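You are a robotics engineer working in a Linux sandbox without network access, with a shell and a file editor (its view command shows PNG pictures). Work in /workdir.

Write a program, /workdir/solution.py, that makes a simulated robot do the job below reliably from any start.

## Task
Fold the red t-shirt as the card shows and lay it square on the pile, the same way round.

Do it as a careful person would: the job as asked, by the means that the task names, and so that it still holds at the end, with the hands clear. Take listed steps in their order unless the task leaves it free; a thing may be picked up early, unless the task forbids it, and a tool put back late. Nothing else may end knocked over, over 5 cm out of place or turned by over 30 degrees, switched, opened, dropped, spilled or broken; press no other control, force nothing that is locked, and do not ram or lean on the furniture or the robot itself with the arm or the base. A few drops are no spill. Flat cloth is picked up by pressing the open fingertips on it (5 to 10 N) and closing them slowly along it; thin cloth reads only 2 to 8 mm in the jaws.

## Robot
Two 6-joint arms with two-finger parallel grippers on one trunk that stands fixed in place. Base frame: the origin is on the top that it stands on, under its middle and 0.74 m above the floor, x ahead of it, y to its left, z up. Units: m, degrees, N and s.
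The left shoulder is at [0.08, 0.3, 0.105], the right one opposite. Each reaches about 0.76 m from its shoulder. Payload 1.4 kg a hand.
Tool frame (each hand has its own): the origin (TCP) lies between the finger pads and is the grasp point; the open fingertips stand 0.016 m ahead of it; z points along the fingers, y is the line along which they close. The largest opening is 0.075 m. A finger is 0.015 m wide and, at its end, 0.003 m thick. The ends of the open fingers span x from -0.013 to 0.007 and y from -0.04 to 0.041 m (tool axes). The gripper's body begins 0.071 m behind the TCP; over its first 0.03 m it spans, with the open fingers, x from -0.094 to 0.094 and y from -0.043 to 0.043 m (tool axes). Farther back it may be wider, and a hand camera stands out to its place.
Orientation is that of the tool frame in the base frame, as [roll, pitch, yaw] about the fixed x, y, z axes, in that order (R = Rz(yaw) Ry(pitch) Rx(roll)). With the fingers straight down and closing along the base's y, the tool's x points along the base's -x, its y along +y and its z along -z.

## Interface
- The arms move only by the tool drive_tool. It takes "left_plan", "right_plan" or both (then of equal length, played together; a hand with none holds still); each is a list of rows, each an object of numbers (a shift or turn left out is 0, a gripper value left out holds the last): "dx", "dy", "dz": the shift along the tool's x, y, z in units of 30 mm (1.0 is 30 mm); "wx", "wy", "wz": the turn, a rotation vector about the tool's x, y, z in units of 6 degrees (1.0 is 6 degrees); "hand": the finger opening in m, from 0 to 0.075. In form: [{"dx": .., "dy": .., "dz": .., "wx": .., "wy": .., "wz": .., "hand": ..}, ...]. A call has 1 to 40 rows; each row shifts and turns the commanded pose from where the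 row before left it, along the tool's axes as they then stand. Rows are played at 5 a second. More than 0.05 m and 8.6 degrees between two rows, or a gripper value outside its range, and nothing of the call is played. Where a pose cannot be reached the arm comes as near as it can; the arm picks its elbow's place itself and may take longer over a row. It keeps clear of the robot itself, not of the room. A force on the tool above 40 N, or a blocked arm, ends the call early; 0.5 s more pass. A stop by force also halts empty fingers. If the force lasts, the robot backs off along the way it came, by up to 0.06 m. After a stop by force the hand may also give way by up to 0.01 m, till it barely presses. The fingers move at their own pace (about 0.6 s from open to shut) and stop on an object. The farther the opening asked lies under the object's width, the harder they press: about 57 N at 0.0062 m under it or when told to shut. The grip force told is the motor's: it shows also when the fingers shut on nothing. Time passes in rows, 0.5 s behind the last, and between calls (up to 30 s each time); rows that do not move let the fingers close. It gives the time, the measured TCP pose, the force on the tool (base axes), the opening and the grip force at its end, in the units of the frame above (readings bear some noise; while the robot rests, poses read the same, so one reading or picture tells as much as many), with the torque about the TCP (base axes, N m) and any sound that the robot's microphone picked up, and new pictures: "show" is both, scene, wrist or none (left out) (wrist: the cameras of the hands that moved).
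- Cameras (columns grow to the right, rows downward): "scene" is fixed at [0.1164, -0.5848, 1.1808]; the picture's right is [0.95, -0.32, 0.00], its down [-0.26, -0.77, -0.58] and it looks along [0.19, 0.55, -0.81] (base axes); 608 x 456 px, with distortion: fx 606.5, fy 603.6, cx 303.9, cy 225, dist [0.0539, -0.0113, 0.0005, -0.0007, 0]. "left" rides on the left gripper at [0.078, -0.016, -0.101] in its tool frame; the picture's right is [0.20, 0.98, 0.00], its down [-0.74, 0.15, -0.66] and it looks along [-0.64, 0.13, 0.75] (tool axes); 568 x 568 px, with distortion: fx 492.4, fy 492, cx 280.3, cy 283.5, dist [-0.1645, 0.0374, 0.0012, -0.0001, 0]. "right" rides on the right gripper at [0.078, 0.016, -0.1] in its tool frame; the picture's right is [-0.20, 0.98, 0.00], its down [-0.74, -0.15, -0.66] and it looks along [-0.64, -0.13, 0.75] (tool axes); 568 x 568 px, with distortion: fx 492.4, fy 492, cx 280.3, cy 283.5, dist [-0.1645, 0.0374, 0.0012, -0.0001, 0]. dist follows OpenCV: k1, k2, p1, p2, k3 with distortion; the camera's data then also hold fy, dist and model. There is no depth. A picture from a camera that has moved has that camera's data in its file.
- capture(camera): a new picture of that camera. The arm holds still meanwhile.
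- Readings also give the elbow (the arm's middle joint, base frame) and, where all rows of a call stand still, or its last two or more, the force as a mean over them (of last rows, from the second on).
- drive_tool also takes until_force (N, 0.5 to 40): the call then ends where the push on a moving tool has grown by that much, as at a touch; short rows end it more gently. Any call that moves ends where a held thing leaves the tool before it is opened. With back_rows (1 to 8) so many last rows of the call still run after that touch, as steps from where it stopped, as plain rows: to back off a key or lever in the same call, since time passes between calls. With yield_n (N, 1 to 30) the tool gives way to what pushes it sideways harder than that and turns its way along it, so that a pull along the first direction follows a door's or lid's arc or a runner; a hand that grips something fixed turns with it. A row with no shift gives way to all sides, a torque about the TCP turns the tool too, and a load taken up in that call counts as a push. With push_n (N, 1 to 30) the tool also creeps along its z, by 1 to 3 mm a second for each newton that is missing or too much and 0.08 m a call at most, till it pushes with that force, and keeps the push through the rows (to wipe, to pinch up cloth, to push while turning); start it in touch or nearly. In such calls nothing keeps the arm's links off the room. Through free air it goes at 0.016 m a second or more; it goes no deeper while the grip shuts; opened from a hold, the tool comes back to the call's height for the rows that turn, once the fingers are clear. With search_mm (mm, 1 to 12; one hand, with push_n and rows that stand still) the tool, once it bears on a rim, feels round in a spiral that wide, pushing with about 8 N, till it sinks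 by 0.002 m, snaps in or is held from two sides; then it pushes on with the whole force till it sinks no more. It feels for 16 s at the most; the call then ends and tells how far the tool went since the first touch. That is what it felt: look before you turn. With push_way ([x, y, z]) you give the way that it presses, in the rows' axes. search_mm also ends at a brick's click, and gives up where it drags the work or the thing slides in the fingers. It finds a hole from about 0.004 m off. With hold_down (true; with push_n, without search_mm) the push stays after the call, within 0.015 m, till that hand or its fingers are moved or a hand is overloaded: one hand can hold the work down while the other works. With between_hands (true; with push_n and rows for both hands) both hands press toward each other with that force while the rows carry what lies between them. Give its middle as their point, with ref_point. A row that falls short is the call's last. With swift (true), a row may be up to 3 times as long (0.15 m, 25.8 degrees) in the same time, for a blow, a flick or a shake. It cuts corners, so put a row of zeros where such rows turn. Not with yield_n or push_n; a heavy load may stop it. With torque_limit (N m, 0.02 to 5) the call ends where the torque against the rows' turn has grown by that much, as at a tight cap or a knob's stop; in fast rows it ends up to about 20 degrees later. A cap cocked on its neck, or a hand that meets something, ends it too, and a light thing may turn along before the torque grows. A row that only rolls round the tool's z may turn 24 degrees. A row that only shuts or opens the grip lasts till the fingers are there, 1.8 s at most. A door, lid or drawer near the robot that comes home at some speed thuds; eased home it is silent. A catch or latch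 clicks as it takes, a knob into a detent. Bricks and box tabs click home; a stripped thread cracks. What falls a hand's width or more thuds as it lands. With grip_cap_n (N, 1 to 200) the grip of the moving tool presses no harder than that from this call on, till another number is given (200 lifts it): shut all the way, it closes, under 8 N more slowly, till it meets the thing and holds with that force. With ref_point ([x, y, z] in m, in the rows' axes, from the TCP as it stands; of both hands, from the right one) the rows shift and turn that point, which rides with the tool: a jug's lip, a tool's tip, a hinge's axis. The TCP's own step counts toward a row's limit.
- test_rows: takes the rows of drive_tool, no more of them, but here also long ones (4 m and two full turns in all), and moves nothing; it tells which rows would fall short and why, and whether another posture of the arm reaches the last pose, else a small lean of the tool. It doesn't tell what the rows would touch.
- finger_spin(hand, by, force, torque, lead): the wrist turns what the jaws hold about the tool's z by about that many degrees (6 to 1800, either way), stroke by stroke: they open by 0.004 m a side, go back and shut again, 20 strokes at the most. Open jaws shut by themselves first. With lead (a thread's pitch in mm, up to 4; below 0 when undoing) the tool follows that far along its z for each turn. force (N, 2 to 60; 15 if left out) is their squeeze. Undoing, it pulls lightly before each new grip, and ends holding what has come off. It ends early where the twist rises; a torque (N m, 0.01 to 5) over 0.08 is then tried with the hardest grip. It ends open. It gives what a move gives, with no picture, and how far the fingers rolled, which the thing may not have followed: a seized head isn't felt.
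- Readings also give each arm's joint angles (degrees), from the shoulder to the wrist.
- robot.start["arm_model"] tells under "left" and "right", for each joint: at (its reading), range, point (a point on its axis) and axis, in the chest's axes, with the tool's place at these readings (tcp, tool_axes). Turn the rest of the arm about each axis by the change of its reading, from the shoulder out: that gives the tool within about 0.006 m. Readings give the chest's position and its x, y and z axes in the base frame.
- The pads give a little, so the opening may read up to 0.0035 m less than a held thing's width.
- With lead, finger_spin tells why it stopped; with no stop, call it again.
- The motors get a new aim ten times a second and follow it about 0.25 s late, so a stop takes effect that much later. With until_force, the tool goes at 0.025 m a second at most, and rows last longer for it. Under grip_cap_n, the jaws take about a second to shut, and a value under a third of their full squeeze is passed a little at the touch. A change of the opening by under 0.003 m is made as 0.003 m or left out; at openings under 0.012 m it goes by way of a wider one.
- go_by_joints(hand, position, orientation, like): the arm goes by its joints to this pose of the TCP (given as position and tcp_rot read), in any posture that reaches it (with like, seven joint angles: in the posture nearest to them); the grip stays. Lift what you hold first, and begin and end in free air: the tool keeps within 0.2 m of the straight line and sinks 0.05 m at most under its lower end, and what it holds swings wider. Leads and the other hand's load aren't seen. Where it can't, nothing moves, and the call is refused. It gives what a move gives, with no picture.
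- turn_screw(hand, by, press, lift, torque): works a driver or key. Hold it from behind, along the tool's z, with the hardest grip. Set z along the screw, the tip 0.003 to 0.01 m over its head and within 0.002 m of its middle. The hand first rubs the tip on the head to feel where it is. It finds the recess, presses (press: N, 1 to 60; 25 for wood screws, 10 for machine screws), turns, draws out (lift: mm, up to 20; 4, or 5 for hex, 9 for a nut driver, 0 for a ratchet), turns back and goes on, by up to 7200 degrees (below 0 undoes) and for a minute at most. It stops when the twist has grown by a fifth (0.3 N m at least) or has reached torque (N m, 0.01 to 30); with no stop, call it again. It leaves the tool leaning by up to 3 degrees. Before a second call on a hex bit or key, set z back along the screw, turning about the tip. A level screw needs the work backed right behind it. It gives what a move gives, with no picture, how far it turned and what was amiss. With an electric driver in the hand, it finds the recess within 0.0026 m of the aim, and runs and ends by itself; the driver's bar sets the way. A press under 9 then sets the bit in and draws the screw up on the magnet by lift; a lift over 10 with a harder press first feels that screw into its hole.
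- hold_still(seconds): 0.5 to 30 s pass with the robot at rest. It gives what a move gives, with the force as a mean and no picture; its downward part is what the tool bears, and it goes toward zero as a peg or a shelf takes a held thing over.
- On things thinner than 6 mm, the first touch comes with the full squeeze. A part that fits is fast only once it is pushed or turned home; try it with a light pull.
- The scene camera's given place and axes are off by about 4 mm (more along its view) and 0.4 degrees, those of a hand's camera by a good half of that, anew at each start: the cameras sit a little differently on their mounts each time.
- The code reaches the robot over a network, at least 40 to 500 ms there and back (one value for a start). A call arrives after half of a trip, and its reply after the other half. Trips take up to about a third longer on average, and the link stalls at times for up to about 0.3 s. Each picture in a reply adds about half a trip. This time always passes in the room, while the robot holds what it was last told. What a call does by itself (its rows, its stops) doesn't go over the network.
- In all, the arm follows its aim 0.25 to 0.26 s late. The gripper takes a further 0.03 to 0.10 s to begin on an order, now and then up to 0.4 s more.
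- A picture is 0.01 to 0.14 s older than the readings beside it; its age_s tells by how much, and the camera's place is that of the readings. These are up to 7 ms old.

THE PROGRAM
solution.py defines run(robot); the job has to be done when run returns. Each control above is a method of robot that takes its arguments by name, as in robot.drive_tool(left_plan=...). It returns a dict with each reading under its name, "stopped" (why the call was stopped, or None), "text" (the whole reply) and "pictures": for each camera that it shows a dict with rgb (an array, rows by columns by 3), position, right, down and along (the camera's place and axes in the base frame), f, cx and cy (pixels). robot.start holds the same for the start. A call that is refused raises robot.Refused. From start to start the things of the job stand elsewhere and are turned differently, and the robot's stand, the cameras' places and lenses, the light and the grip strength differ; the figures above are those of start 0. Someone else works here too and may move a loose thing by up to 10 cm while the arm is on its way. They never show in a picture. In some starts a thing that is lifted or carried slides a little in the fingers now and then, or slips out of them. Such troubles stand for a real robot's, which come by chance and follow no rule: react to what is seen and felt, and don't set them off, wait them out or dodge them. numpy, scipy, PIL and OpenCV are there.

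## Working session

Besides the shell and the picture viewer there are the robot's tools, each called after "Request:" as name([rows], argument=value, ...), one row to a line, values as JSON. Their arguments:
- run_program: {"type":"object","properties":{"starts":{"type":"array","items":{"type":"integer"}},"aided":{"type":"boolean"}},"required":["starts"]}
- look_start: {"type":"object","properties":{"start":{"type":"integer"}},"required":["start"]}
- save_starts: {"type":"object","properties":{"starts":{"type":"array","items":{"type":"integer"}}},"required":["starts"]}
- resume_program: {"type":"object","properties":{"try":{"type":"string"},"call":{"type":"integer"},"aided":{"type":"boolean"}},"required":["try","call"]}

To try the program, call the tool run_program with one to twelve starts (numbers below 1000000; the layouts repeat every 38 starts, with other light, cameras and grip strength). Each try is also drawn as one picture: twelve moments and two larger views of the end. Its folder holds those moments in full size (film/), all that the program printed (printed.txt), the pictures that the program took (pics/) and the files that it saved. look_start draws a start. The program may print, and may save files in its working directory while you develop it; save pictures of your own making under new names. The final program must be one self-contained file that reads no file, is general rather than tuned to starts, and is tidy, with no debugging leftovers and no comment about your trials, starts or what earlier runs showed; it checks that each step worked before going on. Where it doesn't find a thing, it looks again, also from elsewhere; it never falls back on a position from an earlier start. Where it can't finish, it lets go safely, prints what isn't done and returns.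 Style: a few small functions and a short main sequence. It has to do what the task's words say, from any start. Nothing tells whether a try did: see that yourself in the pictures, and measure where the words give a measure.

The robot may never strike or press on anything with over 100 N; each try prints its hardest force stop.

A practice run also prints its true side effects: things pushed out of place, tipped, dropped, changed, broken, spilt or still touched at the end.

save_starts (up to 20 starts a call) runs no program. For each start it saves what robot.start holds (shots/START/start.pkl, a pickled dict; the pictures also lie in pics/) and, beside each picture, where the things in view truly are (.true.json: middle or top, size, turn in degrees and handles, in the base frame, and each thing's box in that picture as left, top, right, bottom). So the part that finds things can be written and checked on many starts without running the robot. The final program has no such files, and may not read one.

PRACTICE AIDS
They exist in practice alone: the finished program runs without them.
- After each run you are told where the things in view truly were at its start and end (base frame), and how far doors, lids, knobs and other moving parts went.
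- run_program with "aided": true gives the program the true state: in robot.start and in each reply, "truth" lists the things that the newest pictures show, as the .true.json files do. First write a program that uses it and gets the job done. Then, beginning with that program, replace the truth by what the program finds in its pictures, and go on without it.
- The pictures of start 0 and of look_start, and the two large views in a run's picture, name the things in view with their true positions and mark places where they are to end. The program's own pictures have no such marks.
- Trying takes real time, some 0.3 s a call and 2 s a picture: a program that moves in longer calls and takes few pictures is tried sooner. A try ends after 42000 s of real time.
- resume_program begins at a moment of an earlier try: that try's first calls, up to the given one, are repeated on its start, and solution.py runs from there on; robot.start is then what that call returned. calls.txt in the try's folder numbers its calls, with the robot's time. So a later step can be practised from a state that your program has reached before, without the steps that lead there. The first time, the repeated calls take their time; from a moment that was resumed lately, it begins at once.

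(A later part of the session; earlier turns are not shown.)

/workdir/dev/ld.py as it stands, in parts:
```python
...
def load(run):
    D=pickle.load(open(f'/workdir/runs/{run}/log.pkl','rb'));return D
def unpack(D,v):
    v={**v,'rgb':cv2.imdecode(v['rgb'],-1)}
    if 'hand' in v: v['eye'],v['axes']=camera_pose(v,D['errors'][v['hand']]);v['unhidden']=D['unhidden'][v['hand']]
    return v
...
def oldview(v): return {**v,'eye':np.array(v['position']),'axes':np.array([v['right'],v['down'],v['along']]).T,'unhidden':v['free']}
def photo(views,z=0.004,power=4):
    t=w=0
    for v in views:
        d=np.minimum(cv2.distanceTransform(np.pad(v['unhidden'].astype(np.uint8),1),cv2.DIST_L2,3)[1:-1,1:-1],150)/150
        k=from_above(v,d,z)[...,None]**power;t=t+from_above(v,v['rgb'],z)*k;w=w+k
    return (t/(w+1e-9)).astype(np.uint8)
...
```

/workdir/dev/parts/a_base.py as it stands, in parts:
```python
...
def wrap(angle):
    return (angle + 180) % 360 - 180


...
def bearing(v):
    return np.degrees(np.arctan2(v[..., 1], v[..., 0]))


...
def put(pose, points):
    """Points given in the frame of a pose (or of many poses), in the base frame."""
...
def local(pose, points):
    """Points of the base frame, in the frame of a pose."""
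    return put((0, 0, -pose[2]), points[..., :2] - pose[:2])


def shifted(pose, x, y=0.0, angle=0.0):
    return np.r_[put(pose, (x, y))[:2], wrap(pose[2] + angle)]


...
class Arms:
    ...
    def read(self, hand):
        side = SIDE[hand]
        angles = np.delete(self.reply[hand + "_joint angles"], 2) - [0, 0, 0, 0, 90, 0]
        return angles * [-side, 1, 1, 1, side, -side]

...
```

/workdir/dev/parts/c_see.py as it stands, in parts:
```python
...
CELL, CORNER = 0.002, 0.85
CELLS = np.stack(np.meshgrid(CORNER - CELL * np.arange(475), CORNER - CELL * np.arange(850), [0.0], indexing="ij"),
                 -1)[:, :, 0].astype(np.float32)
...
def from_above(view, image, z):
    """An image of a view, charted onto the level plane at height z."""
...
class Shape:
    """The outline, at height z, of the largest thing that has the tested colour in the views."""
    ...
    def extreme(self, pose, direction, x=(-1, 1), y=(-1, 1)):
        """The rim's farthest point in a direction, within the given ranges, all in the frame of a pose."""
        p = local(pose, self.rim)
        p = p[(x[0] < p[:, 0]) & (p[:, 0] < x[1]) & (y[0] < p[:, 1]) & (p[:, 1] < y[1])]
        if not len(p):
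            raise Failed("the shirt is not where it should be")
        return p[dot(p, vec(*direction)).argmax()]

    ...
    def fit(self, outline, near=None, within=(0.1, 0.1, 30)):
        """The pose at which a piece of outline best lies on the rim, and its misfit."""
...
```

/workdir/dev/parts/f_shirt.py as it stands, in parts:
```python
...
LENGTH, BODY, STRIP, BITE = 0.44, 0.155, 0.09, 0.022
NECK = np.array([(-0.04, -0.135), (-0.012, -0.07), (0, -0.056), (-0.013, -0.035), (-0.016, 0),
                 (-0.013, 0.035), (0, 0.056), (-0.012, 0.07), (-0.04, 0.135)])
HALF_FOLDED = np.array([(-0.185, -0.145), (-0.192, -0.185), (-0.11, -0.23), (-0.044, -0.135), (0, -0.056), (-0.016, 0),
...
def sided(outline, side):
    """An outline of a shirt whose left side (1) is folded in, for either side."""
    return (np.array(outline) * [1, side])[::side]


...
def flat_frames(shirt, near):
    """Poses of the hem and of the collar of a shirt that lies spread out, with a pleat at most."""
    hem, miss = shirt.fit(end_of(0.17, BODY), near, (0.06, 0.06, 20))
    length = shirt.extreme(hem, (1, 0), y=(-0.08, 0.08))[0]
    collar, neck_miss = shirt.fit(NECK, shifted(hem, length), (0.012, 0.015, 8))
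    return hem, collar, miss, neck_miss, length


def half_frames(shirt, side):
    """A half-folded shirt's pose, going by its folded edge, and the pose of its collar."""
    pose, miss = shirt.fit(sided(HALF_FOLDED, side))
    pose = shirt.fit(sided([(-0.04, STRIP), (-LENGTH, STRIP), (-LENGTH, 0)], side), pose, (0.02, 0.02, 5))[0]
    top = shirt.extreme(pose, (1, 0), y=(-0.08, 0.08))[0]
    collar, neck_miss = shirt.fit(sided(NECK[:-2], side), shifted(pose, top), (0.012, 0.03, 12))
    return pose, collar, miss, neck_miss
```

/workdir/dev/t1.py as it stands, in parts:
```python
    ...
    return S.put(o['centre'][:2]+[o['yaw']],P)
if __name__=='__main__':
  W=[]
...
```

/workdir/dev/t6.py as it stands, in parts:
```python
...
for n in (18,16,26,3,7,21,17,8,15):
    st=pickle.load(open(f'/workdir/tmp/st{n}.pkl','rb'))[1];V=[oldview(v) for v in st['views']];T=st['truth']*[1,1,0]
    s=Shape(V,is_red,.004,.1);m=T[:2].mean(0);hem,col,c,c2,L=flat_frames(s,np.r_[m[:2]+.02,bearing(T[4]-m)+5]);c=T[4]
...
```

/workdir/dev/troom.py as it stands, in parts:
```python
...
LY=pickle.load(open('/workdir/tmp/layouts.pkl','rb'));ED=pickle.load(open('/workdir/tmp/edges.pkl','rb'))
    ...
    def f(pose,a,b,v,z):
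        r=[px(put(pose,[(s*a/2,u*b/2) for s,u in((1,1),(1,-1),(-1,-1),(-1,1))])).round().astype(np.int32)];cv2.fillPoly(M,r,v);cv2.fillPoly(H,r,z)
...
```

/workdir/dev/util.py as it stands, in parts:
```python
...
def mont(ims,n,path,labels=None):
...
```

```bash
cd /workdir/runs; cat 014_start18/printed.txt | cut -c1-200; cat 014_start18/moves.txt | grep -v " cal \| view \| park " | cut -c1-150
```

```text
{'shoulder': 0, 'cuff': 0.018, 'lean': 0.9} 0
fit 5193 0.48
   truth [298, 12, 2] [328, 99, 2] [319, 139, 1] [245, -28, 1] [191, 141, 2] 0.2 0.073
   plan 5.3 
   taut 0.465 0.459
   truth [385, -71, 9] [445, 221, 2] [225, 361, 5] [113, -49, 12] [267, 129, 2] 0.68 0.028
   face up True [4.29000e-01 7.80000e-02 1.68027e+02] 3.6
   flat 14 [ 0.46  0.11 22.5 ] 0.08
   plan 7.7 
   taut 0.290 0.277
   truth [175, -175, 13] [59, 85, 18] [358, 222, 29] [467, -49, -66] [481, 157, 2] 0.89 0.034
   collar [ 0.496  0.145 24.145] 3.0 hem [ 0.109 -0.044 27.949] 3.5
   first 12 1 -1 [ 0.34  0.29 67.5 ]
   plan 5.1 
   taut 0.416 0.399
   truth [138, -85, 14] [239, -169, 2] [436, 87, 1] [321, 187, 11] [329, 271, 2] 0.72 0.024
   half [ 0.33   0.293 65.124] 5.7 [-0.454 -0.12 ] [-0.119 -0.207] [-0.015  0.028]
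   collar [ 0.333  0.28  57.835] 3.3
   first 11 1 -1 [ 0.34  0.29 67.5 ]
   plan 4.5 
   taut 0.409 0.395
   truth [277, -156, 2] [129, -92, 6] [341, 169, 10] [480, 99, 1] [313, 287, 2] 0.71 0.021
   half [ 0.329  0.295 66.796] 6.2 [-0.428 -0.142] [-0.126 -0.224] [-0.008 -0.028]
   plan 1.3 
   truth [211, -123, 14] [132, -96, 6] [343, 166, 7] [260, 193, 28] [314, 284, 3] 0.54 0.028
   strip [ 0.331  0.294 67.293] 1.6 [-0.434  0.087] [-0.439 -0.089] [-0.011 -0.03 ]
   plan 19.3 
   truth [367, 243, 20] [276, 262, 35] [338, 162, 5] [257, 193, 21] [310, 278, 3] 0.27 0.049
   packet [ 0.282  0.181 67.801] 4.8 [ 0.101 -0.033] [-0.11  -0.008] [0.087 0.096] [ 0.058 -0.094]
   plans 6.4 64.3 1.0 53.8
   plan 1.0 
   truth [469, 391, 47] [476, 397, 43] [587, 386, 51] [554, 386, 67] [511, 457, 49] 0.22 0.098
28 hover   t=69.3 real=10 rows=7S l[312, 146, 80] e[-2, 0, -3] F[-1, 2, -1] o0.045 r[255, -44, 80] e[-2, -2, -1] F[-1, -3, 1] o0.045
29 down    t=71.2 real=28 rows=5 l[312, 146, 0] e[-1, 0, 1] F[0, 0, 10] o0.0449 r[255, -44, 0] e[0, -2, 0] F[-1, -2, 11] o0.0449
30 close   t=77.9 real=174 rows=3 l[312, 146, 20] e[-1, -1, -1] F[0, 0, -1] o0.0048 r[255, -44, 20] e[-2, -1, -2] F[0, 0, -2] o0.0022
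31 lift    t=81.6 real=83 rows=12 l[532, 207, 400] e[1, 2, -8] F[-2, 0, -4] o0.0033 r[454, -83, 400] e[-1, -1, -6] F[-2, -1, -4] o0.0022
32 taut    t=82.7 real=20 rows=1 l[534, 214, 400] e[2, 2, -7] F[1, -1, 0] o0.0033 r[453, -90, 400] e[-1, 0, -5] F[-1, 0, -1] o0.0022
33 taut    t=83.5 real=15 rows=1 l[537, 226, 400] e[2, 2, -6] F[1, -1, 1] o0.0033 r[449, -102, 400] e[-2, -1, -2] F[2, 2, 3] o0.0022
34 taut    t=84.4 real=17 rows=1 l[541, 238, 400] e[2, 2, -6] F[-1, -1, -1] o0.0033 r[446, -114, 400] e[-3, -1, -3] F[-1, 0, -2] o0.0022
35 taut    t=85.3 real=15 rows=1 l[544, 250, 400] e[2, 2, -5] F[-3, 0, -5] o0.0033 r[443, -126, 400] e[-3, 0, -2] F[3, 2, 4] o0.0022
36 taut    t=86.1 real=15 rows=1 l[547, 262, 400] e[1, 1, -6] F[-2, 0, -3] o0.0033 r[440, -138, 400] e[-3, 1, -3] F[2, 2, 4] o0.0022
37 taut    t=86.9 real=17 rows=1 l[550, 275, 400] e[1, 0, -7] F[-4, -1, -4] o0.0033 r[436, -150, 400] e[-3, 2, -3] F[3, 2, 5] o0.0022
38 taut    t=87.9 real=19 rows=1 l[553, 287, 400] e[0, -2, -7] F[0, -2, -2] o0.0033 r[433, -162, 400] e[-1, 4, -5] F[1, 2, 2] o0.0022
39 hang    t=88.7 real=18 rows=1 l[552, 283, 400] e[1, -2, -7] F[-1, 0, 0] o0.0033 r[434, -159, 400] e[-3, 2, -5] F[-2, 0, -4] o0.0022
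40 touch   t=90.8 real=41 rows=7 l[552, 283, 265] e[-3, -3, 1] F[-3, -1, -2] o0.0033 r[434, -159, 265] e[-1, 4, 3] F[-1, 0, -2] o0.0021
41 lay     t=95.2 real=70 rows=18S l[234, 368, 7] e[-1, -4, 1] F[-2, -4, -1] o0.0033 r[115, -73, 7] e[3, 3, -1] F[1, 3, 0] o0.0022
42 let go  t=97.3 real=31 rows=6S l[216, 373, 104] e[2, 0, 0] F[-2, -1, -3] o0.0203 r[98, -68, 104] e[1, -2, -1] F[0, 0, -2] o0.0202
52 hover   t=117.9 real=3 rows=9S l[439, 209, 80] e[-2, 4, -1] F[-5, 2, -1] o0.036 r[389, -46, 80] e[1, -2, 1] F[-5, -4, -2] o0.0356
53 down    t=119.7 real=15 rows=5 l[439, 209, 0] e[0, 1, 2] F[1, 0, 9] o0.036 r[389, -46, 0] e[3, -1, 3] F[1, -2, 11] o0.0356
54 close   t=121.3 real=36 rows=3 l[439, 209, 20] e[-2, 2, -3] F[-1, 0, -2] o0.0035 r[389, -46, 20] e[0, -1, -1] F[-1, -1, -2] o0.002
55 lift    t=124.7 real=62 rows=13 l[456, 244, 478] e[2, -1, -11] F[-1, -1, -4] o0.0033 r[556, 4, 478] e[1, 0, -10] F[-6, -2, -6] o0.0019
56 taut    t=125.5 real=13 rows=1 l[454, 251, 478] e[3, -3, -8] F[1, -1, -1] o0.0033 r[559, -3, 478] e[0, 4, -9] F[-2, 0, -2] o0.0019
57 taut    t=126.4 real=13 rows=1 l[451, 258, 478] e[3, -4, -8] F[0, -3, -3] o0.0033 r[562, -10, 478] e[-1, 9, -9] F[0, 3, 2] o0.0019
58 hang    t=127.2 real=15 rows=1 l[454, 251, 478] e[1, -2, -7] F[1, 0, 2] o0.0033 r[559, -3, 478] e[0, 4, -9] F[-2, -2, -3] o0.0019
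59 touch   t=128.7 real=24 rows=4 l[454, 251, 403] e[2, -1, 3] F[-1, -1, -1] o0.0033 r[559, -3, 403] e[1, 1, -3] F[-7, -2, -6] o0.0019
60 lay     t=134.7 real=97 rows=26 l[95, 103, 7] e[3, -1, 0] F[1, 0, 3] o0.0033 r[200, -151, 7] e[1, 3, 2] F[1, 1, 1] o0.0019
61 let go  t=141.5 real=89 rows=6 l[78, 96, 104] e[0, 0, 1] F[-1, 1, -3] o0.0203 r[183, -158, 104] e[-1, -3, -2] F[1, 0, -1] o0.0199
71 hover   t=162.2 real=3 rows=10S l[493, 45, 80] e[1, -1, 0] F[-6, 4, -3] o0.036 r[161, -119, 80] e[1, -1, -4] F[0, -2, 0] o0.0359
72 down    t=164.0 real=8 rows=5 l[493, 45, 0] e[0, 0, 2] F[4, -3, 11] o0.036 r[161, -119, 0] e[0, -1, 0] F[-2, 1, 12] o0.0358
73 close   t=166.2 real=29 rows=3 l[493, 45, 20] e[1, 0, 4] F[-7, 5, -2] o0.0033 r[161, -119, 20] e[4, -1, 2] F[0, 0, -1] o0.0025
74 lift    t=169.5 real=42 rows=12 l[591, 134, 360] e[0, 1, -4] F[3, 0, 4] o0.0032 r[450, -208, 360] e[0, 1, -7] F[-3, 0, -5] o0.0023
75 taut    t=170.3 real=9 rows=1 l[594, 141, 360] e[0, -2, -4] F[0, -1, -1] o0.0032 r[447, -215, 360] e[1, 2, -5] F[1, 2, 2] o0.0023
76 taut    t=171.1 real=8 rows=1 l[597, 148, 360] e[-2, -6, -4] F[-4, 0, -4] o0.0032 r[444, -222, 360] e[-1, 4, -2] F[3, 2, 3] o0.0023
77 taut    t=172.2 real=11 rows=1 l[600, 155, 360] e[-4, -10, -4] F[-4, -2, -3] o0.0032 r[441, -229, 360] e[-1, 7, -2] F[3, 3, 4] o0.0023
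78 hang    t=173.1 real=11 rows=1 l[596, 146, 360] e[0, -3, -6] F[5, 0, 4] o0.0032 r[445, -220, 360] e[1, 5, -5] F[-1, -1, -4] o0.0023
79 touch   t=174.4 real=14 rows=3 l[596, 146, 315] e[-1, -2, -4] F[-6, 1, -5] o0.0032 r[445, -220, 315] e[2, 6, -5] F[1, 1, 3] o0.0023
80 lay     t=179.2 real=58 rows=20 l[245, 292, 7] e[-2, -4, 0] F[1, -2, 2] o0.0031 r[93, -75, 7] e[5, 7, 0] F[0, 1, 1] o0.0022
81 let go  t=181.3 real=23 rows=6 l[228, 299, 104] e[-2, 0, -1] F[-1, -1, -2] o0.0201 r[77, -68, 104] e[-1, -2, 0] F[1, 0, -2] o0.0202
91 hover   t=201.8 real=3 rows=9S l[387, 198, 80] e[0, 3, 0] F[-4, 2, -2] o0.036 r[203, -135, 80] e[1, 0, -2] F[0, -1, 1] o0.0357
92 down    t=203.6 real=12 rows=5 l[387, 198, 0] e[-3, 1, 1] F[1, 1, 10] o0.036 r[203, -135, 0] e[-2, 0, 0] F[0, 0, 11] o0.0356
93 close   t=205.8 real=34 rows=3 l[387, 198, 20] e[0, -1, 0] F[2, 1, -1] o0.0029 r[203, -135, 20] e[2, 2, 0] F[1, 1, -1] o0.0025
94 lift    t=209.0 real=46 rows=12 l[593, 138, 360] e[0, 0, -3] F[1, 0, 1] o0.003 r[448, -212, 360] e[1, 3, -3] F[-4, 0, -6] o0.0025
95 taut    t=209.8 real=12 rows=1 l[596, 145, 360] e[-2, -3, -4] F[-2, -1, -2] o0.003 r[445, -219, 360] e[2, 4, -3] F[2, 2, 2] o0.0025
96 taut    t=210.8 real=15 rows=1 l[599, 152, 360] e[-4, -6, -5] F[0, -1, 1] o0.003 r[442, -226, 360] e[0, 7, -2] F[3, 3, 3] o0.0025
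97 hang    t=211.7 real=16 rows=1 l[596, 145, 360] e[-1, -4, -5] F[3, -1, 3] o0.003 r[445, -219, 360] e[1, 4, -5] F[-2, -1, -5] o0.0025
98 touch   t=213.1 real=21 rows=3 l[596, 145, 315] e[-2, -3, -1] F[0, 0, 2] o0.0029 r[445, -219, 315] e[2, 4, -4] F[-2, 0, -2] o0.0024
99 lay     t=217.8 real=85 rows=20 l[245, 290, 7] e[-1, -2, 1] F[0, -1, 2] o0.0028 r[94, -73, 7] e[4, 4, -1] F[1, 3, 2] o0.0024
100 let go  t=220.2 real=31 rows=6 l[228, 297, 104] e[0, 1, 1] F[0, 0, -2] o0.0198 r[77, -66, 104] e[-1, 0, 2] F[1, 0, -2] o0.0204
110 hover   t=241.0 real=3 rows=9S l[461, 81, 80] e[-2, 0, -2] F[-5, 4, -2] o0.036 r[291, -134, 80] e[-1, 0, -2] F[-3, -3, -2] o0.0358
111 down    t=242.8 real=15 rows=5 l[461, 81, 0] e[-1, -2, -1] F[4, -3, 12] o0.036 r[291, -134, 0] e[0, 1, 0] F[1, 1, 10] o0.0358
112 close   t=244.4 real=39 rows=3 l[461, 81, 20] e[-2, 1, -7] F[2, -2, -1] o0.0023 r[291, -134, 20] e[0, 1, 0] F[0, 0, -2] o0.0023
113 raise   t=247.0 real=59 rows=9 l[357, 126, 89] e[-1, 1, 0] F[4, -2, 2] o0.0023 r[252, -118, 29] e[-1, -1, 0] F[3, 2, 0] o0.0023
114 fold    t=249.6 real=64 rows=9 l[264, 166, 8] e[1, 0, 2] F[4, -2, 1] o0.0022 r[225, -106, 8] e[-1, -1, -3] F[1, -3, 0] o0.0023
115 let go  t=256.5 real=141 rows=6 l[240, 176, 100] e[0, 0, -4] F[-2, 2, -3] o0.0202 r[201, -96, 100] e[2, -1, 0] F[1, 2, -1] o0.0203
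125 hover   t=277.9 real=3 rows=12S l[106, -75, 80] e[0, 0, -2] F[0, 3, -1] o0.036 r[227, -127, 80] e[1, 0, -2] F[1, 0, 1] o0.036
126 down    t=279.6 real=18 rows=5S l[106, -75, 0] e[4, 0, 3] F[1, -4, 11] o0.0359 r[227, -127, 0] e[-1, 0, 4] F[0, -2, 11] o0.0359
127 close   t=281.2 real=41 rows=3 l[106, -75, 20] e[2, 3, -5] F[0, 2, -3] o0.0034 r[227, -127, 20] e[0, 2, 3] F[2, 0, -2] o0.0027
128 raise   t=284.2 real=76 rows=11S l[179, 101, 160] e[2, 1, 4] F[-2, 0, -2] o0.0033 r[301, 50, 161] e[0, -1, 0] F[-3, -2, -2] o0.0026
129 fold    t=287.3 real=53 rows=11 l[247, 266, 20] e[-1, 0, 1] F[0, -2, 1] o0.0033 r[369, 215, 20] e[-1, -1, 3] F[2, 2, 1] o0.0026
130 let go  t=294.1 real=112 rows=6 l[255, 283, 117] e[1, 2, 1] F[0, -2, -2] o0.0203 r[376, 232, 117] e[1, -1, -2] F[0, 0, -1] o0.0196
140 hover   t=315.4 real=2 rows=8S l[355, 151, 81] e[3, 3, 1] F[0, -1, 0] o0.0459
141 down    t=317.1 real=18 rows=5 l[355, 151, 1] e[-1, 0, 3] F[0, -2, 12] o0.0459
142 close   t=318.8 real=61 rows=3 l[355, 151, 21] e[-4, 3, -2] F[-1, 0, -2] o0.0065
143 lift    t=322.0 real=79 rows=12 l[263, 189, 240] e[-3, 2, -3] F[0, 0, -2] o0.0064
144 carry   t=326.6 real=115 rows=19 l[609, 454, 234] e[-1, -2, -6] F[-5, -1, -4] o0.0063
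145 tip     t=329.6 real=73 rows=11 l[536, 371, 137] e[0, 2, 1] F[1, 0, 0] o0.0063
146 lay     t=331.7 real=64 rows=7 l[501, 330, 56] e[2, 2, 4] F[2, 0, 2] o0.0064
147 let go  t=338.5 real=151 rows=6 l[484, 310, 148] e[1, -1, -1] F[-7, 2, -3] o0.0304
148 pview   t=340.2 real=2 rows=5S l[477, 453, 300] e[-1, 0, 0] F[-3, 0, -4] o0.075
149 pview   t=343.2 real=3 rows=11S l[504, 282, 300] e[-2, 2, 5] F[3, 0, 3] o0.075
```

View /workdir/runs/021_start18/film.png

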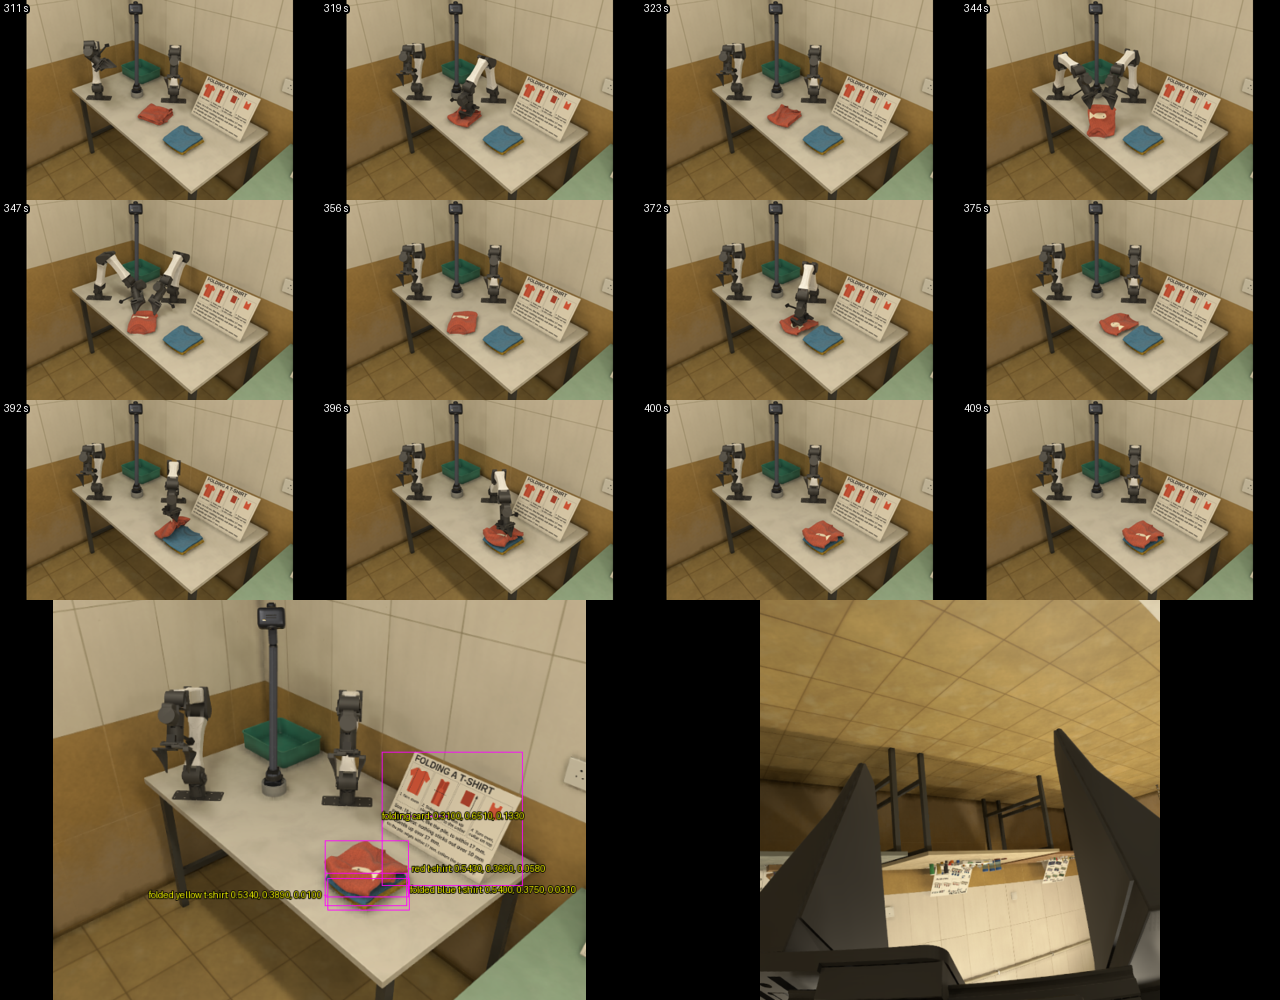

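```bash
cd /workdir/dev; python3 - <<'E'
import re
s=open('parts/f_shirt.py').read()
s=s.replace("""NECK = np.array([(-0.04, -0.135), (-0.012, -0.07), (0, -0.056), (-0.013, -0.035), (-0.016, 0),
                 (-0.013, 0.035), (0, 0.056), (-0.012, 0.07), (-0.04, 0.135)])""","""NECK = np.array([(-0.05, -0.135), (-0.012, -0.05), (0, -0.04), (-0.006, 0), (0, 0.04), (-0.012, 0.05), (-0.05, 0.135)])""")
s=s.replace("sided(NECK[:-2], side)","sided(NECK[:-1], side)").replace("(0.012, 0.015, 8)","(0.012, 0.04, 10)").replace("(0.012, 0.03, 12)","(0.012, 0.045, 12)")
open('parts/f_shirt.py','w').write(s)
E
sed -i 's/NECK\[:-2\]/NECK[:-1]/' t5.py; python3 t5.py flat; python3 t5.py half; python3 - <<'E'
from ld import *
for n in range(38):
    t=troom.LY[n];b=t['folded blue t-shirt'];print(n,np.round(b['centre'][:2],2),round(wrap(b['yaw']+90)),end=' | ' if n%4<3 else '\n')
print();print(troom.LY[0]['red t-shirt']);print(troom.LY[0]['folded blue t-shirt'])
E
```

```text
18 1 miss 0.07 0.19 len 0.434 holes 0 axis 3.0 neck [-17. -19.] 3.0
16 1 miss 0.15 0.11 len 0.399 holes 0 axis 39.0 neck [9. 5.] 4.0
34 2 miss 0.70 0.67 len 0.282 holes 0 axis -89.0 neck [-98. -87.] -16.0
26 1 miss 0.27 0.35 len 0.421 holes 847 axis 2.0 neck [-40. -37.] 3.0
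3 1 miss 0.07 0.23 len 0.419 holes 0 axis 8.0 neck [-10.   2.] 3.0
7 1 miss 0.11 0.16 len 0.428 holes 0 axis -9.0 neck [-2. -8.] 2.0
21 1 miss 0.15 0.11 len 0.424 holes 0 axis 6.0 neck [-2. -5.] 4.0
17 1 miss 0.12 0.21 len 0.399 holes 0 axis -0.0 neck [ -4. -24.] 5.0
8 1 miss 0.10 0.12 len 0.415 holes 0 axis 4.0 neck [  2. -14.] 1.0
15 1 miss 0.23 0.09 len 0.402 holes 0 axis 23.0 neck [-0. 21.] -1.0
18 2 miss 0.28 0.06 pinched at [ -39. -105.] neck from fold [-22.  97.] neck fit [-3. 14.] -1.0 hem pinch from side 57 hem width 225.0
18 3 miss 0.20 0.13 pinched at [-37. -84.] neck from fold [-17.  77.] neck fit [-2. 10.] 7.0 hem pinch from side 51 hem width 233.0
16 2 miss 0.66 0.06 pinched at [ -45. -210.] neck from fold [-51. 204.] neck fit [-14. -85.] 6.0 hem pinch from side 77 hem width 244.0
16 3 miss 0.59 0.18 pinched at [-23.  22.] neck from fold [-5. 62.] neck fit [11. 27.] -4.0 hem pinch from side 31 hem width 222.0
26 2 miss 0.32 0.10 pinched at [  5. 102.] neck from fold [-30. 103.] neck fit [ -1. -14.] 0.0 hem pinch from side 69 hem width 226.0
3 2 miss 0.43 0.13 pinched at [-18. -64.] neck from fold [-8. 36.] neck fit [  6. 107.] -3.0 hem pinch from side 58 hem width 220.0
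3 3 miss 0.52 0.13 pinched at [ -20. -171.] neck from fold [-42. 131.] neck fit [-6.  9.] -8.0 hem pinch from side 60 hem width 286.0
7 2 miss 0.42 0.07 pinched at [ -52. -176.] neck from fold [-21. 154.] neck fit [-19. -81.] 11.0 hem pinch from side 67 hem width 233.0
7 3 miss 0.51 0.22 pinched at [-27.  16.] neck from fold [-5. 65.] neck fit [15. 23.] 2.0 hem pinch from side 47 hem width 221.0
21 2 miss 0.37 0.07 pinched at [-40. -65.] neck from fold [-12.  61.] neck fit [-1. 10.] 3.0 hem pinch from side 63 hem width 216.0
21 3 miss 0.41 0.09 pinched at [-42. -77.] neck from fold [-19.  89.] neck fit [-4.  4.] -4.0 hem pinch from side 51 hem width 209.0
17 2 miss 0.56 0.12 pinched at [-40. -87.] neck from fold [-74.  63.] neck fit [-10.  11.] 11.0 hem pinch from side 76 hem width 190.0
17 3 miss 0.69 0.48 pinched at [  24. -171.] neck from fold [-435.   -6.] neck fit [-359.  135.] -4.0 hem pinch from side 27 hem width 148.0
8 2 miss 0.54 0.13 pinched at [-29.  20.] neck from fold [ 5. 34.] neck fit [-1. 70.] -0.0 hem pinch from side 75 hem width 162.0
8 3 miss 0.61 0.38 pinched at [ -20. -129.] neck from fold [-97. 157.] neck fit [ -49. -137.] -18.0 hem pinch from side 9 hem width 105.0
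15 2 miss 0.54 0.09 pinched at [ -47. -204.] neck from fold [-49. 194.] neck fit [-20. -74.] 5.0 hem pinch from side 52 hem width 230.0
15 3 miss 0.63 0.20 pinched at [-4. 50.] neck from fold [-61. 155.] neck fit [-17.  -7.] -13.0 hem pinch from side 34 hem width 183.0
0 [0.48 0.32] 142 | 1 [0.56 0.3 ] 116 | 2 [0.6 0.4] 105 | 3 [0.57 0.44] 119
4 [0.55 0.38] 169 | 5 [0.46 0.38] 126 | 6 [0.47 0.22] 116 | 7 [0.62 0.33] 131
8 [0.56 0.28] 133 | 9 [0.63 0.43] 128 | 10 [0.47 0.25] 141 | 11 [ 0.19 -0.54] -25
12 [0.5  0.26] 157 | 13 [0.58 0.4 ] 119 | 14 [0.5 0.3] 143 | 15 [0.57 0.29] 141
16 [0.45 0.42] 135 | 17 [0.62 0.39] 111 | 18 [0.54 0.38] 139 | 19 [0.5  0.33] 158
20 [0.56 0.54] 162 | 21 [0.62 0.43] 138 | 22 [0.6  0.35] 136 | 23 [0.56 0.32] 135
24 [0.56 0.37] 158 | 25 [0.48 0.26] 125 | 26 [ 0.2  -0.59] -19 | 27 [0.56 0.38] 155
28 [0.39 0.28] 158 | 29 [0.45 0.42] 115 | 30 [0.51 0.31] 134 | 31 [0.48 0.24] 122
32 [0.59 0.36] 129 | 33 [0.56 0.37] 134 | 34 [ 0.16 -0.5 ] 35 | 35 [0.61 0.39] 143
36 [0.51 0.35] 144 | 37 [0.59 0.33] 153 | 
{'name': 'red t-shirt', 'centre': [0.271, 0.147, 0.028], 'corners': [[0.221, 0.06, 0.038], [0.316, 0.036, 0.013], [0.335, 0.238, 0.011], [0.189, 0.244, 0.008]], 'top_z': 0.073, 'own_corners': [[0.318, 0.102, 0.002], [0.333, 0.192, 0.002], [0.318, 0.231, 0.001], [0.272, 0.053, 0.001]], 'lies_open': 0.2, 'neck': [0.191, 0.211, 0.002]}
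{'name': 'folded blue t-shirt', 'centre': [0.485, 0.324, 0.031], 'size': [0.189, 0.229, 0.021], 'yaw': 52.0, 'tilt': 0, 'foot_top_z': [0.021, 0.042], 'box': [123, 63, 520, 439]}
```

View /workdir/tmp/t.png

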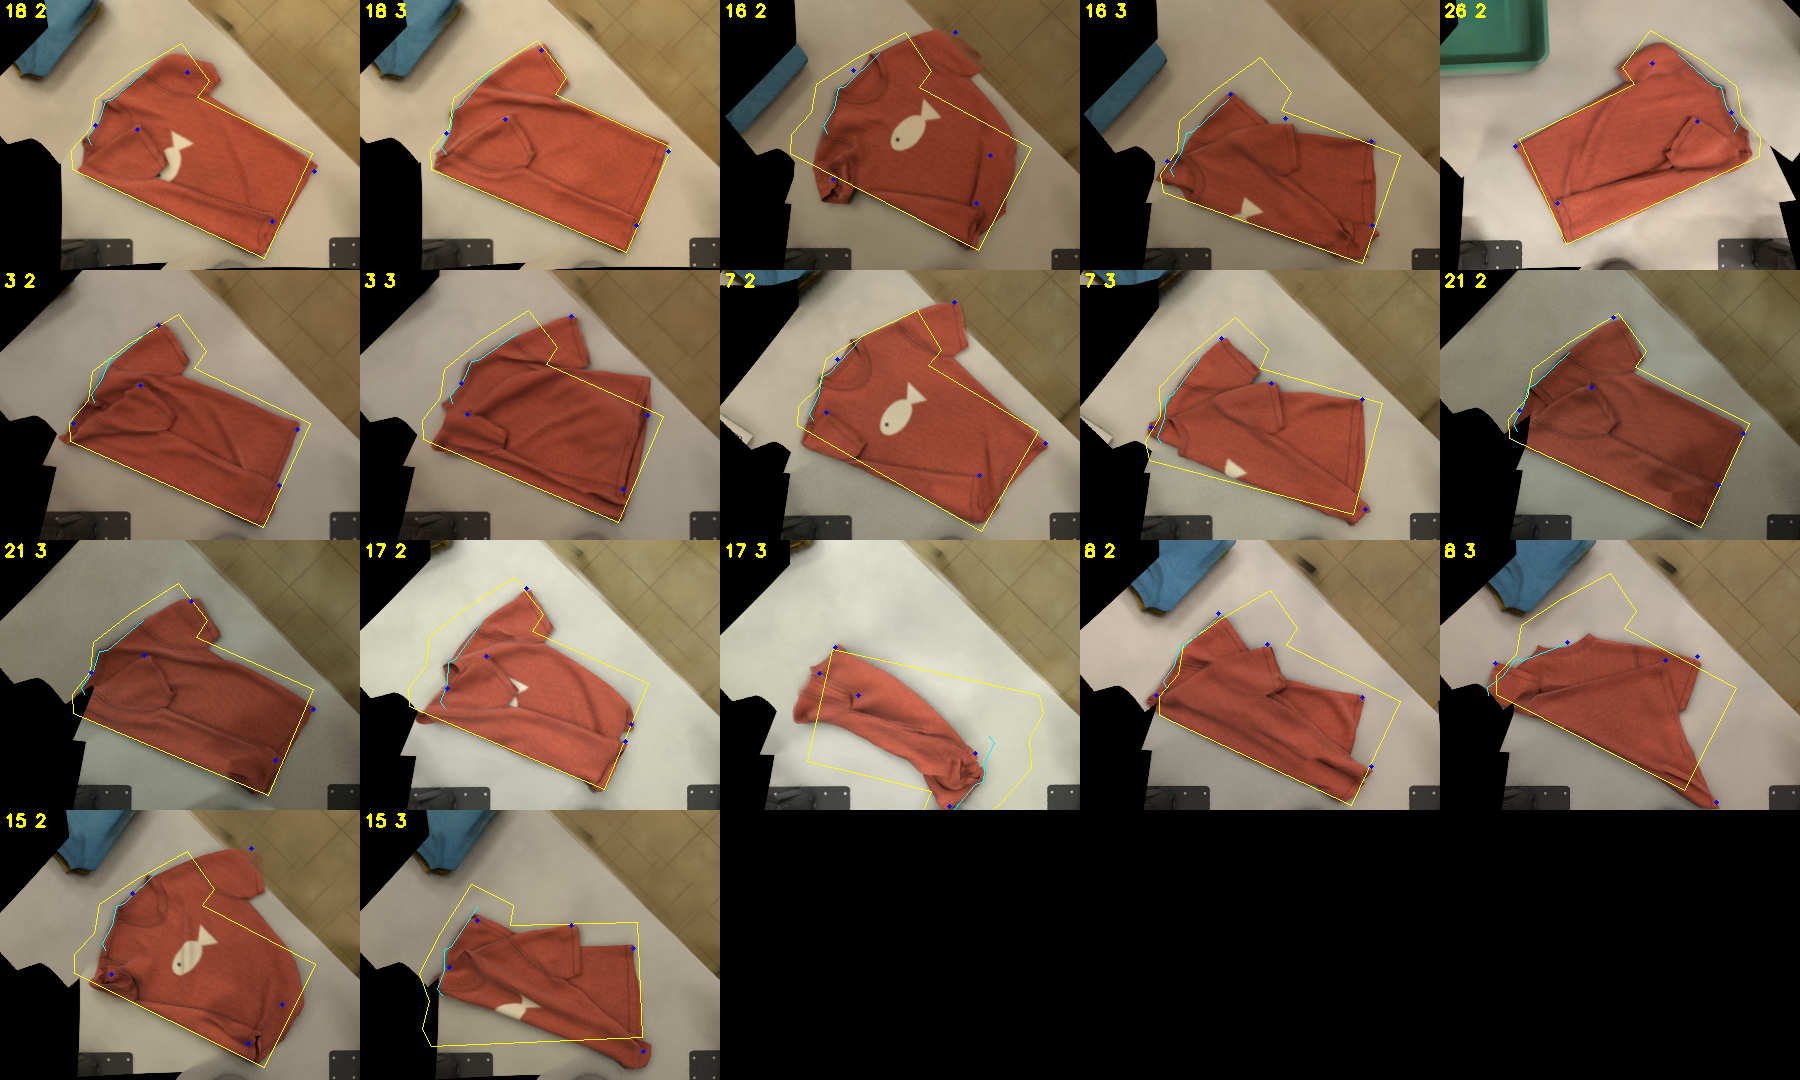

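```bash
cd /workdir/dev; cat > t7.py <<'E'
from ld import *
def chart(views,f,z):
    t=w=0
    for v in views:
        d=np.minimum(cv2.distanceTransform(np.pad(v['unhidden'].astype(np.uint8),1),cv2.DIST_L2,3)[1:-1,1:-1],150)/150
        k=from_above(v,d,z)**4;t=t+from_above(v,f(v),z)*k;w=w+k
    return t/(w+1e-9)
def crop(im,pose,x=(0.03,-0.25),y=(0.27,-0.27),res=0.001):
    P=put(pose,np.stack(np.meshgrid(np.arange(x[0],x[1],-res),np.arange(y[0],y[1],-res),indexing='ij'),-1))
    return cv2.remap(im,((CORNER-P[...,1])/CELL).astype(np.float32),((CORNER-P[...,0])/CELL).astype(np.float32),cv2.INTER_CUBIC)
def mark(im,pose,P,col,x0=0.03,y0=0.27,res=0.001,line=False):
    p=local(pose,np.atleast_2d(P));uv=np.stack([(y0-p[:,1])/res,(x0-p[:,0])/res],-1).round().astype(np.int32)
    if line: cv2.polylines(im,[uv],False,col)
    else: [cv2.circle(im,tuple(map(int,u)),3,col,-1) for u in uv]
if __name__=='__main__':
  ims=[];lab=[]
  for n in (18,16,26,3,7,21,17,8,15):
    st=pickle.load(open(f'/workdir/tmp/st{n}.pkl','rb'))[1];V=[oldview(v) for v in st['views']];T=st['truth']*[1,1,0]
    s=Shape(V,is_red,.004,.1);m=T[:2].mean(0);hem,col,c,c2,L=flat_frames(s,np.r_[m[:2]+.02,bearing(T[4]-m)+5]);g=shifted(hem,L)
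    im=crop(photo(V),g);mark(im,g,T,(0,0,255));mark(im,g,put(col,NECK),(0,255,255),line=True);mark(im,g,put(g,[(0.03,0),(-.25,0)]),(255,255,0),line=True);ims.append(im);lab.append(n)
  mont(ims,3,'/workdir/tmp/t.png',lab)
E
python3 t7.py
```

```text
(no output)
```

View /workdir/tmp/t.png

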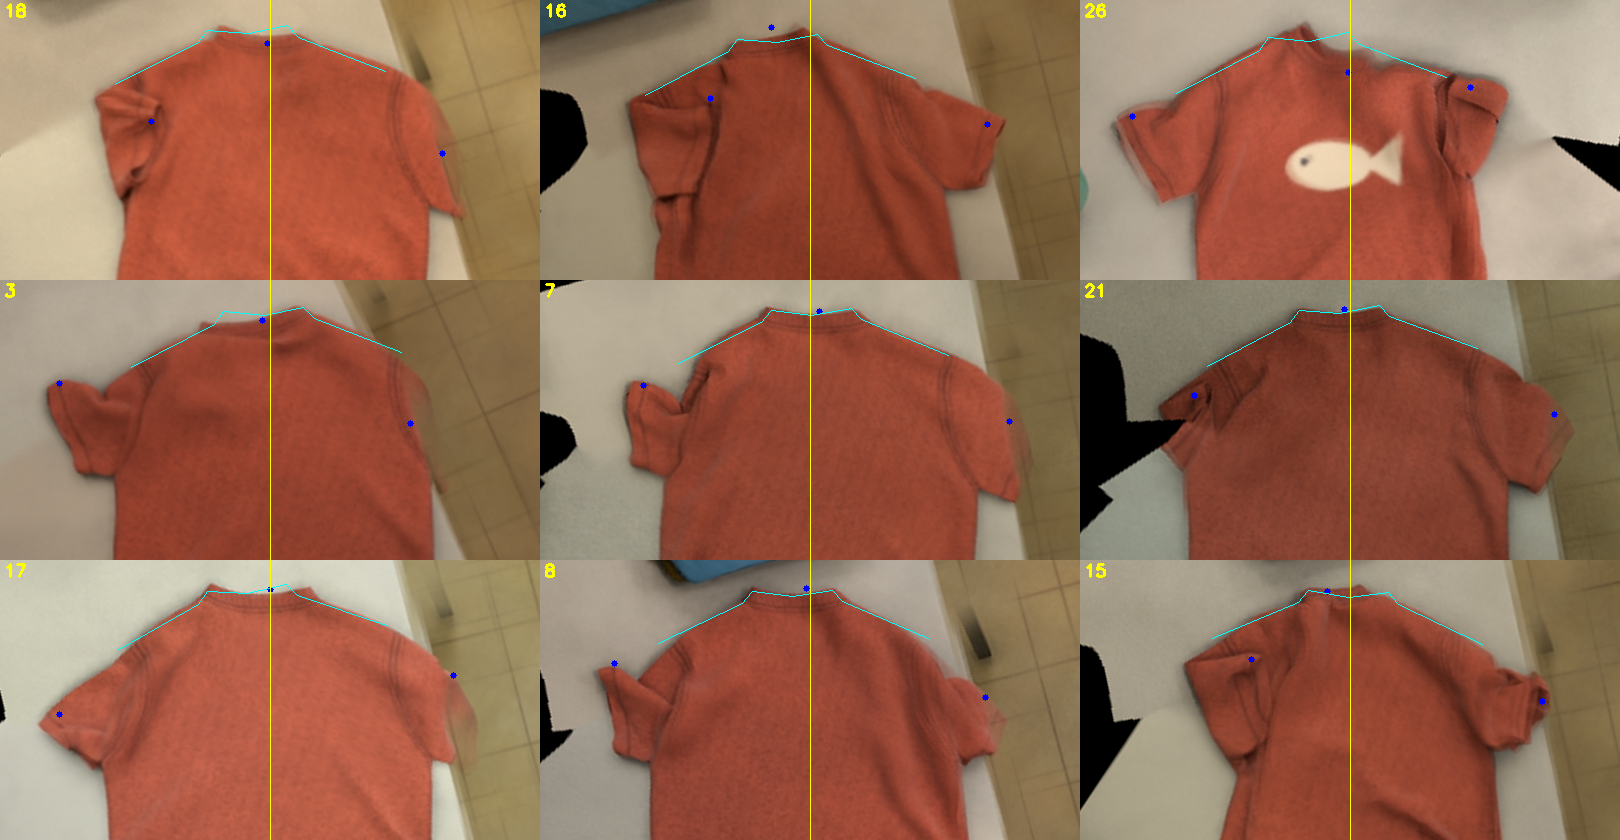

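```bash
cd /workdir/dev; cat > t8.py <<'E'
from ld import *
for n in (18,16,26,3,7,21,17,8,15):
    st=pickle.load(open(f'/workdir/tmp/st{n}.pkl','rb'))[1];V=[oldview(v) for v in st['views']];T=st['truth']*[1,1,0]
    s=Shape(V,is_red,.004,.1);m=T[:2].mean(0);hem,col,c,c2,L=flat_frames(s,np.r_[m[:2]+.02,bearing(T[4]-m)+5]);C=local(hem,CELLS[s.mask]);y=local(hem,T[4])[1]
    print(n,round(y*1e3),[round(1e3*(y-C[(C[:,0]>L-d)&(np.abs(C[:,1])<.13),1].mean())) for d in(.015,.025,.035,.05)],end=' ')
    for w in(.045,.05):
        N=np.array([(-0.05,-0.14),(-0.012,-w-.008),(0,-w),(-0.008,0),(0,w),(-0.012,w+.008),(-0.05,0.14)]);g,c=s.fit(N,shifted(hem,L),(.012,.03,10));print(round(local(g,T[4])[1]*1e3),end=' ')
    print()
for n,k in((18,2),(18,3),(26,2),(21,2),(21,3),(17,2),(3,2),(3,3),(16,3),(7,3)):
    st=pickle.load(open(f'/workdir/tmp/st{n}.pkl','rb'))[k];V=[oldview(v) for v in st['views']];T=st['truth']*[1,1,0];side=-1 if n==26 else 1
    s=Shape(V,is_red,.004,.1);g,col,c,c2=half_frames(s,side);top=s.extreme(g,(1,0),y=(-.08,.08))[0];print(n,k,'truth from axis',round(local(g,T[4])[1]*1e3*side),end=' fit err ')
    for w in(.04,.045,.05,.055):
        N=np.array([(-0.05,-0.14),(-0.012,-w-.008),(0,-w),(-0.008,0),(0,w),(-0.012,w+.008)]);f,c=s.fit(sided(N,side),shifted(g,top),(.012,.035,12));print(round(local(f,T[4])[1]*1e3*side),'(%.2f)'%c,end=' ')
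    print()
E
python3 t8.py
```

```text
18 3 [-22, -13, -9, -4] -14 -2 
16 39 [21, 19, 21, 21] 11 16 
26 2 [-51, -57, -56, -34] -30 -33 
3 8 [36, 22, 18, 12] -4 -8 
7 -9 [-11, -10, -7, -3] -7 -7 
21 6 [2, 6, 8, 9] 0 4 
17 0 [-11, -9, -7, -4] -9 -13 
8 4 [-12, -12, -11, -11] -12 -21 
15 23 [16, 17, 16, 17] 27 33 
18 2 truth from axis -7 fit err 14 (0.04) 8 (0.05) 6 (0.04) 6 (0.07) 
18 3 truth from axis 13 fit err 9 (0.14) 4 (0.12) 4 (0.09) 1 (0.10) 
26 2 truth from axis -13 fit err 14 (0.09) 10 (0.09) 4 (0.12) -3 (0.14) 
21 2 truth from axis 29 fit err 9 (0.05) 7 (0.09) 6 (0.12) 10 (0.19) 
21 3 truth from axis 1 fit err 9 (0.09) 6 (0.09) 1 (0.09) -3 (0.14) 
17 2 truth from axis 27 fit err 9 (0.10) 6 (0.12) 6 (0.14) -4 (0.14) 
3 2 truth from axis 54 fit err 102 (0.10) 101 (0.14) 102 (0.15) 103 (0.19) 
3 3 truth from axis -41 fit err 4 (0.14) 1 (0.11) -4 (0.07) -6 (0.06) 
16 3 truth from axis 28 fit err 35 (0.13) 38 (0.16) 39 (0.17) 32 (0.22) 
7 3 truth from axis 25 fit err 66 (0.14) 66 (0.17) 67 (0.18) 71 (0.21) 
```

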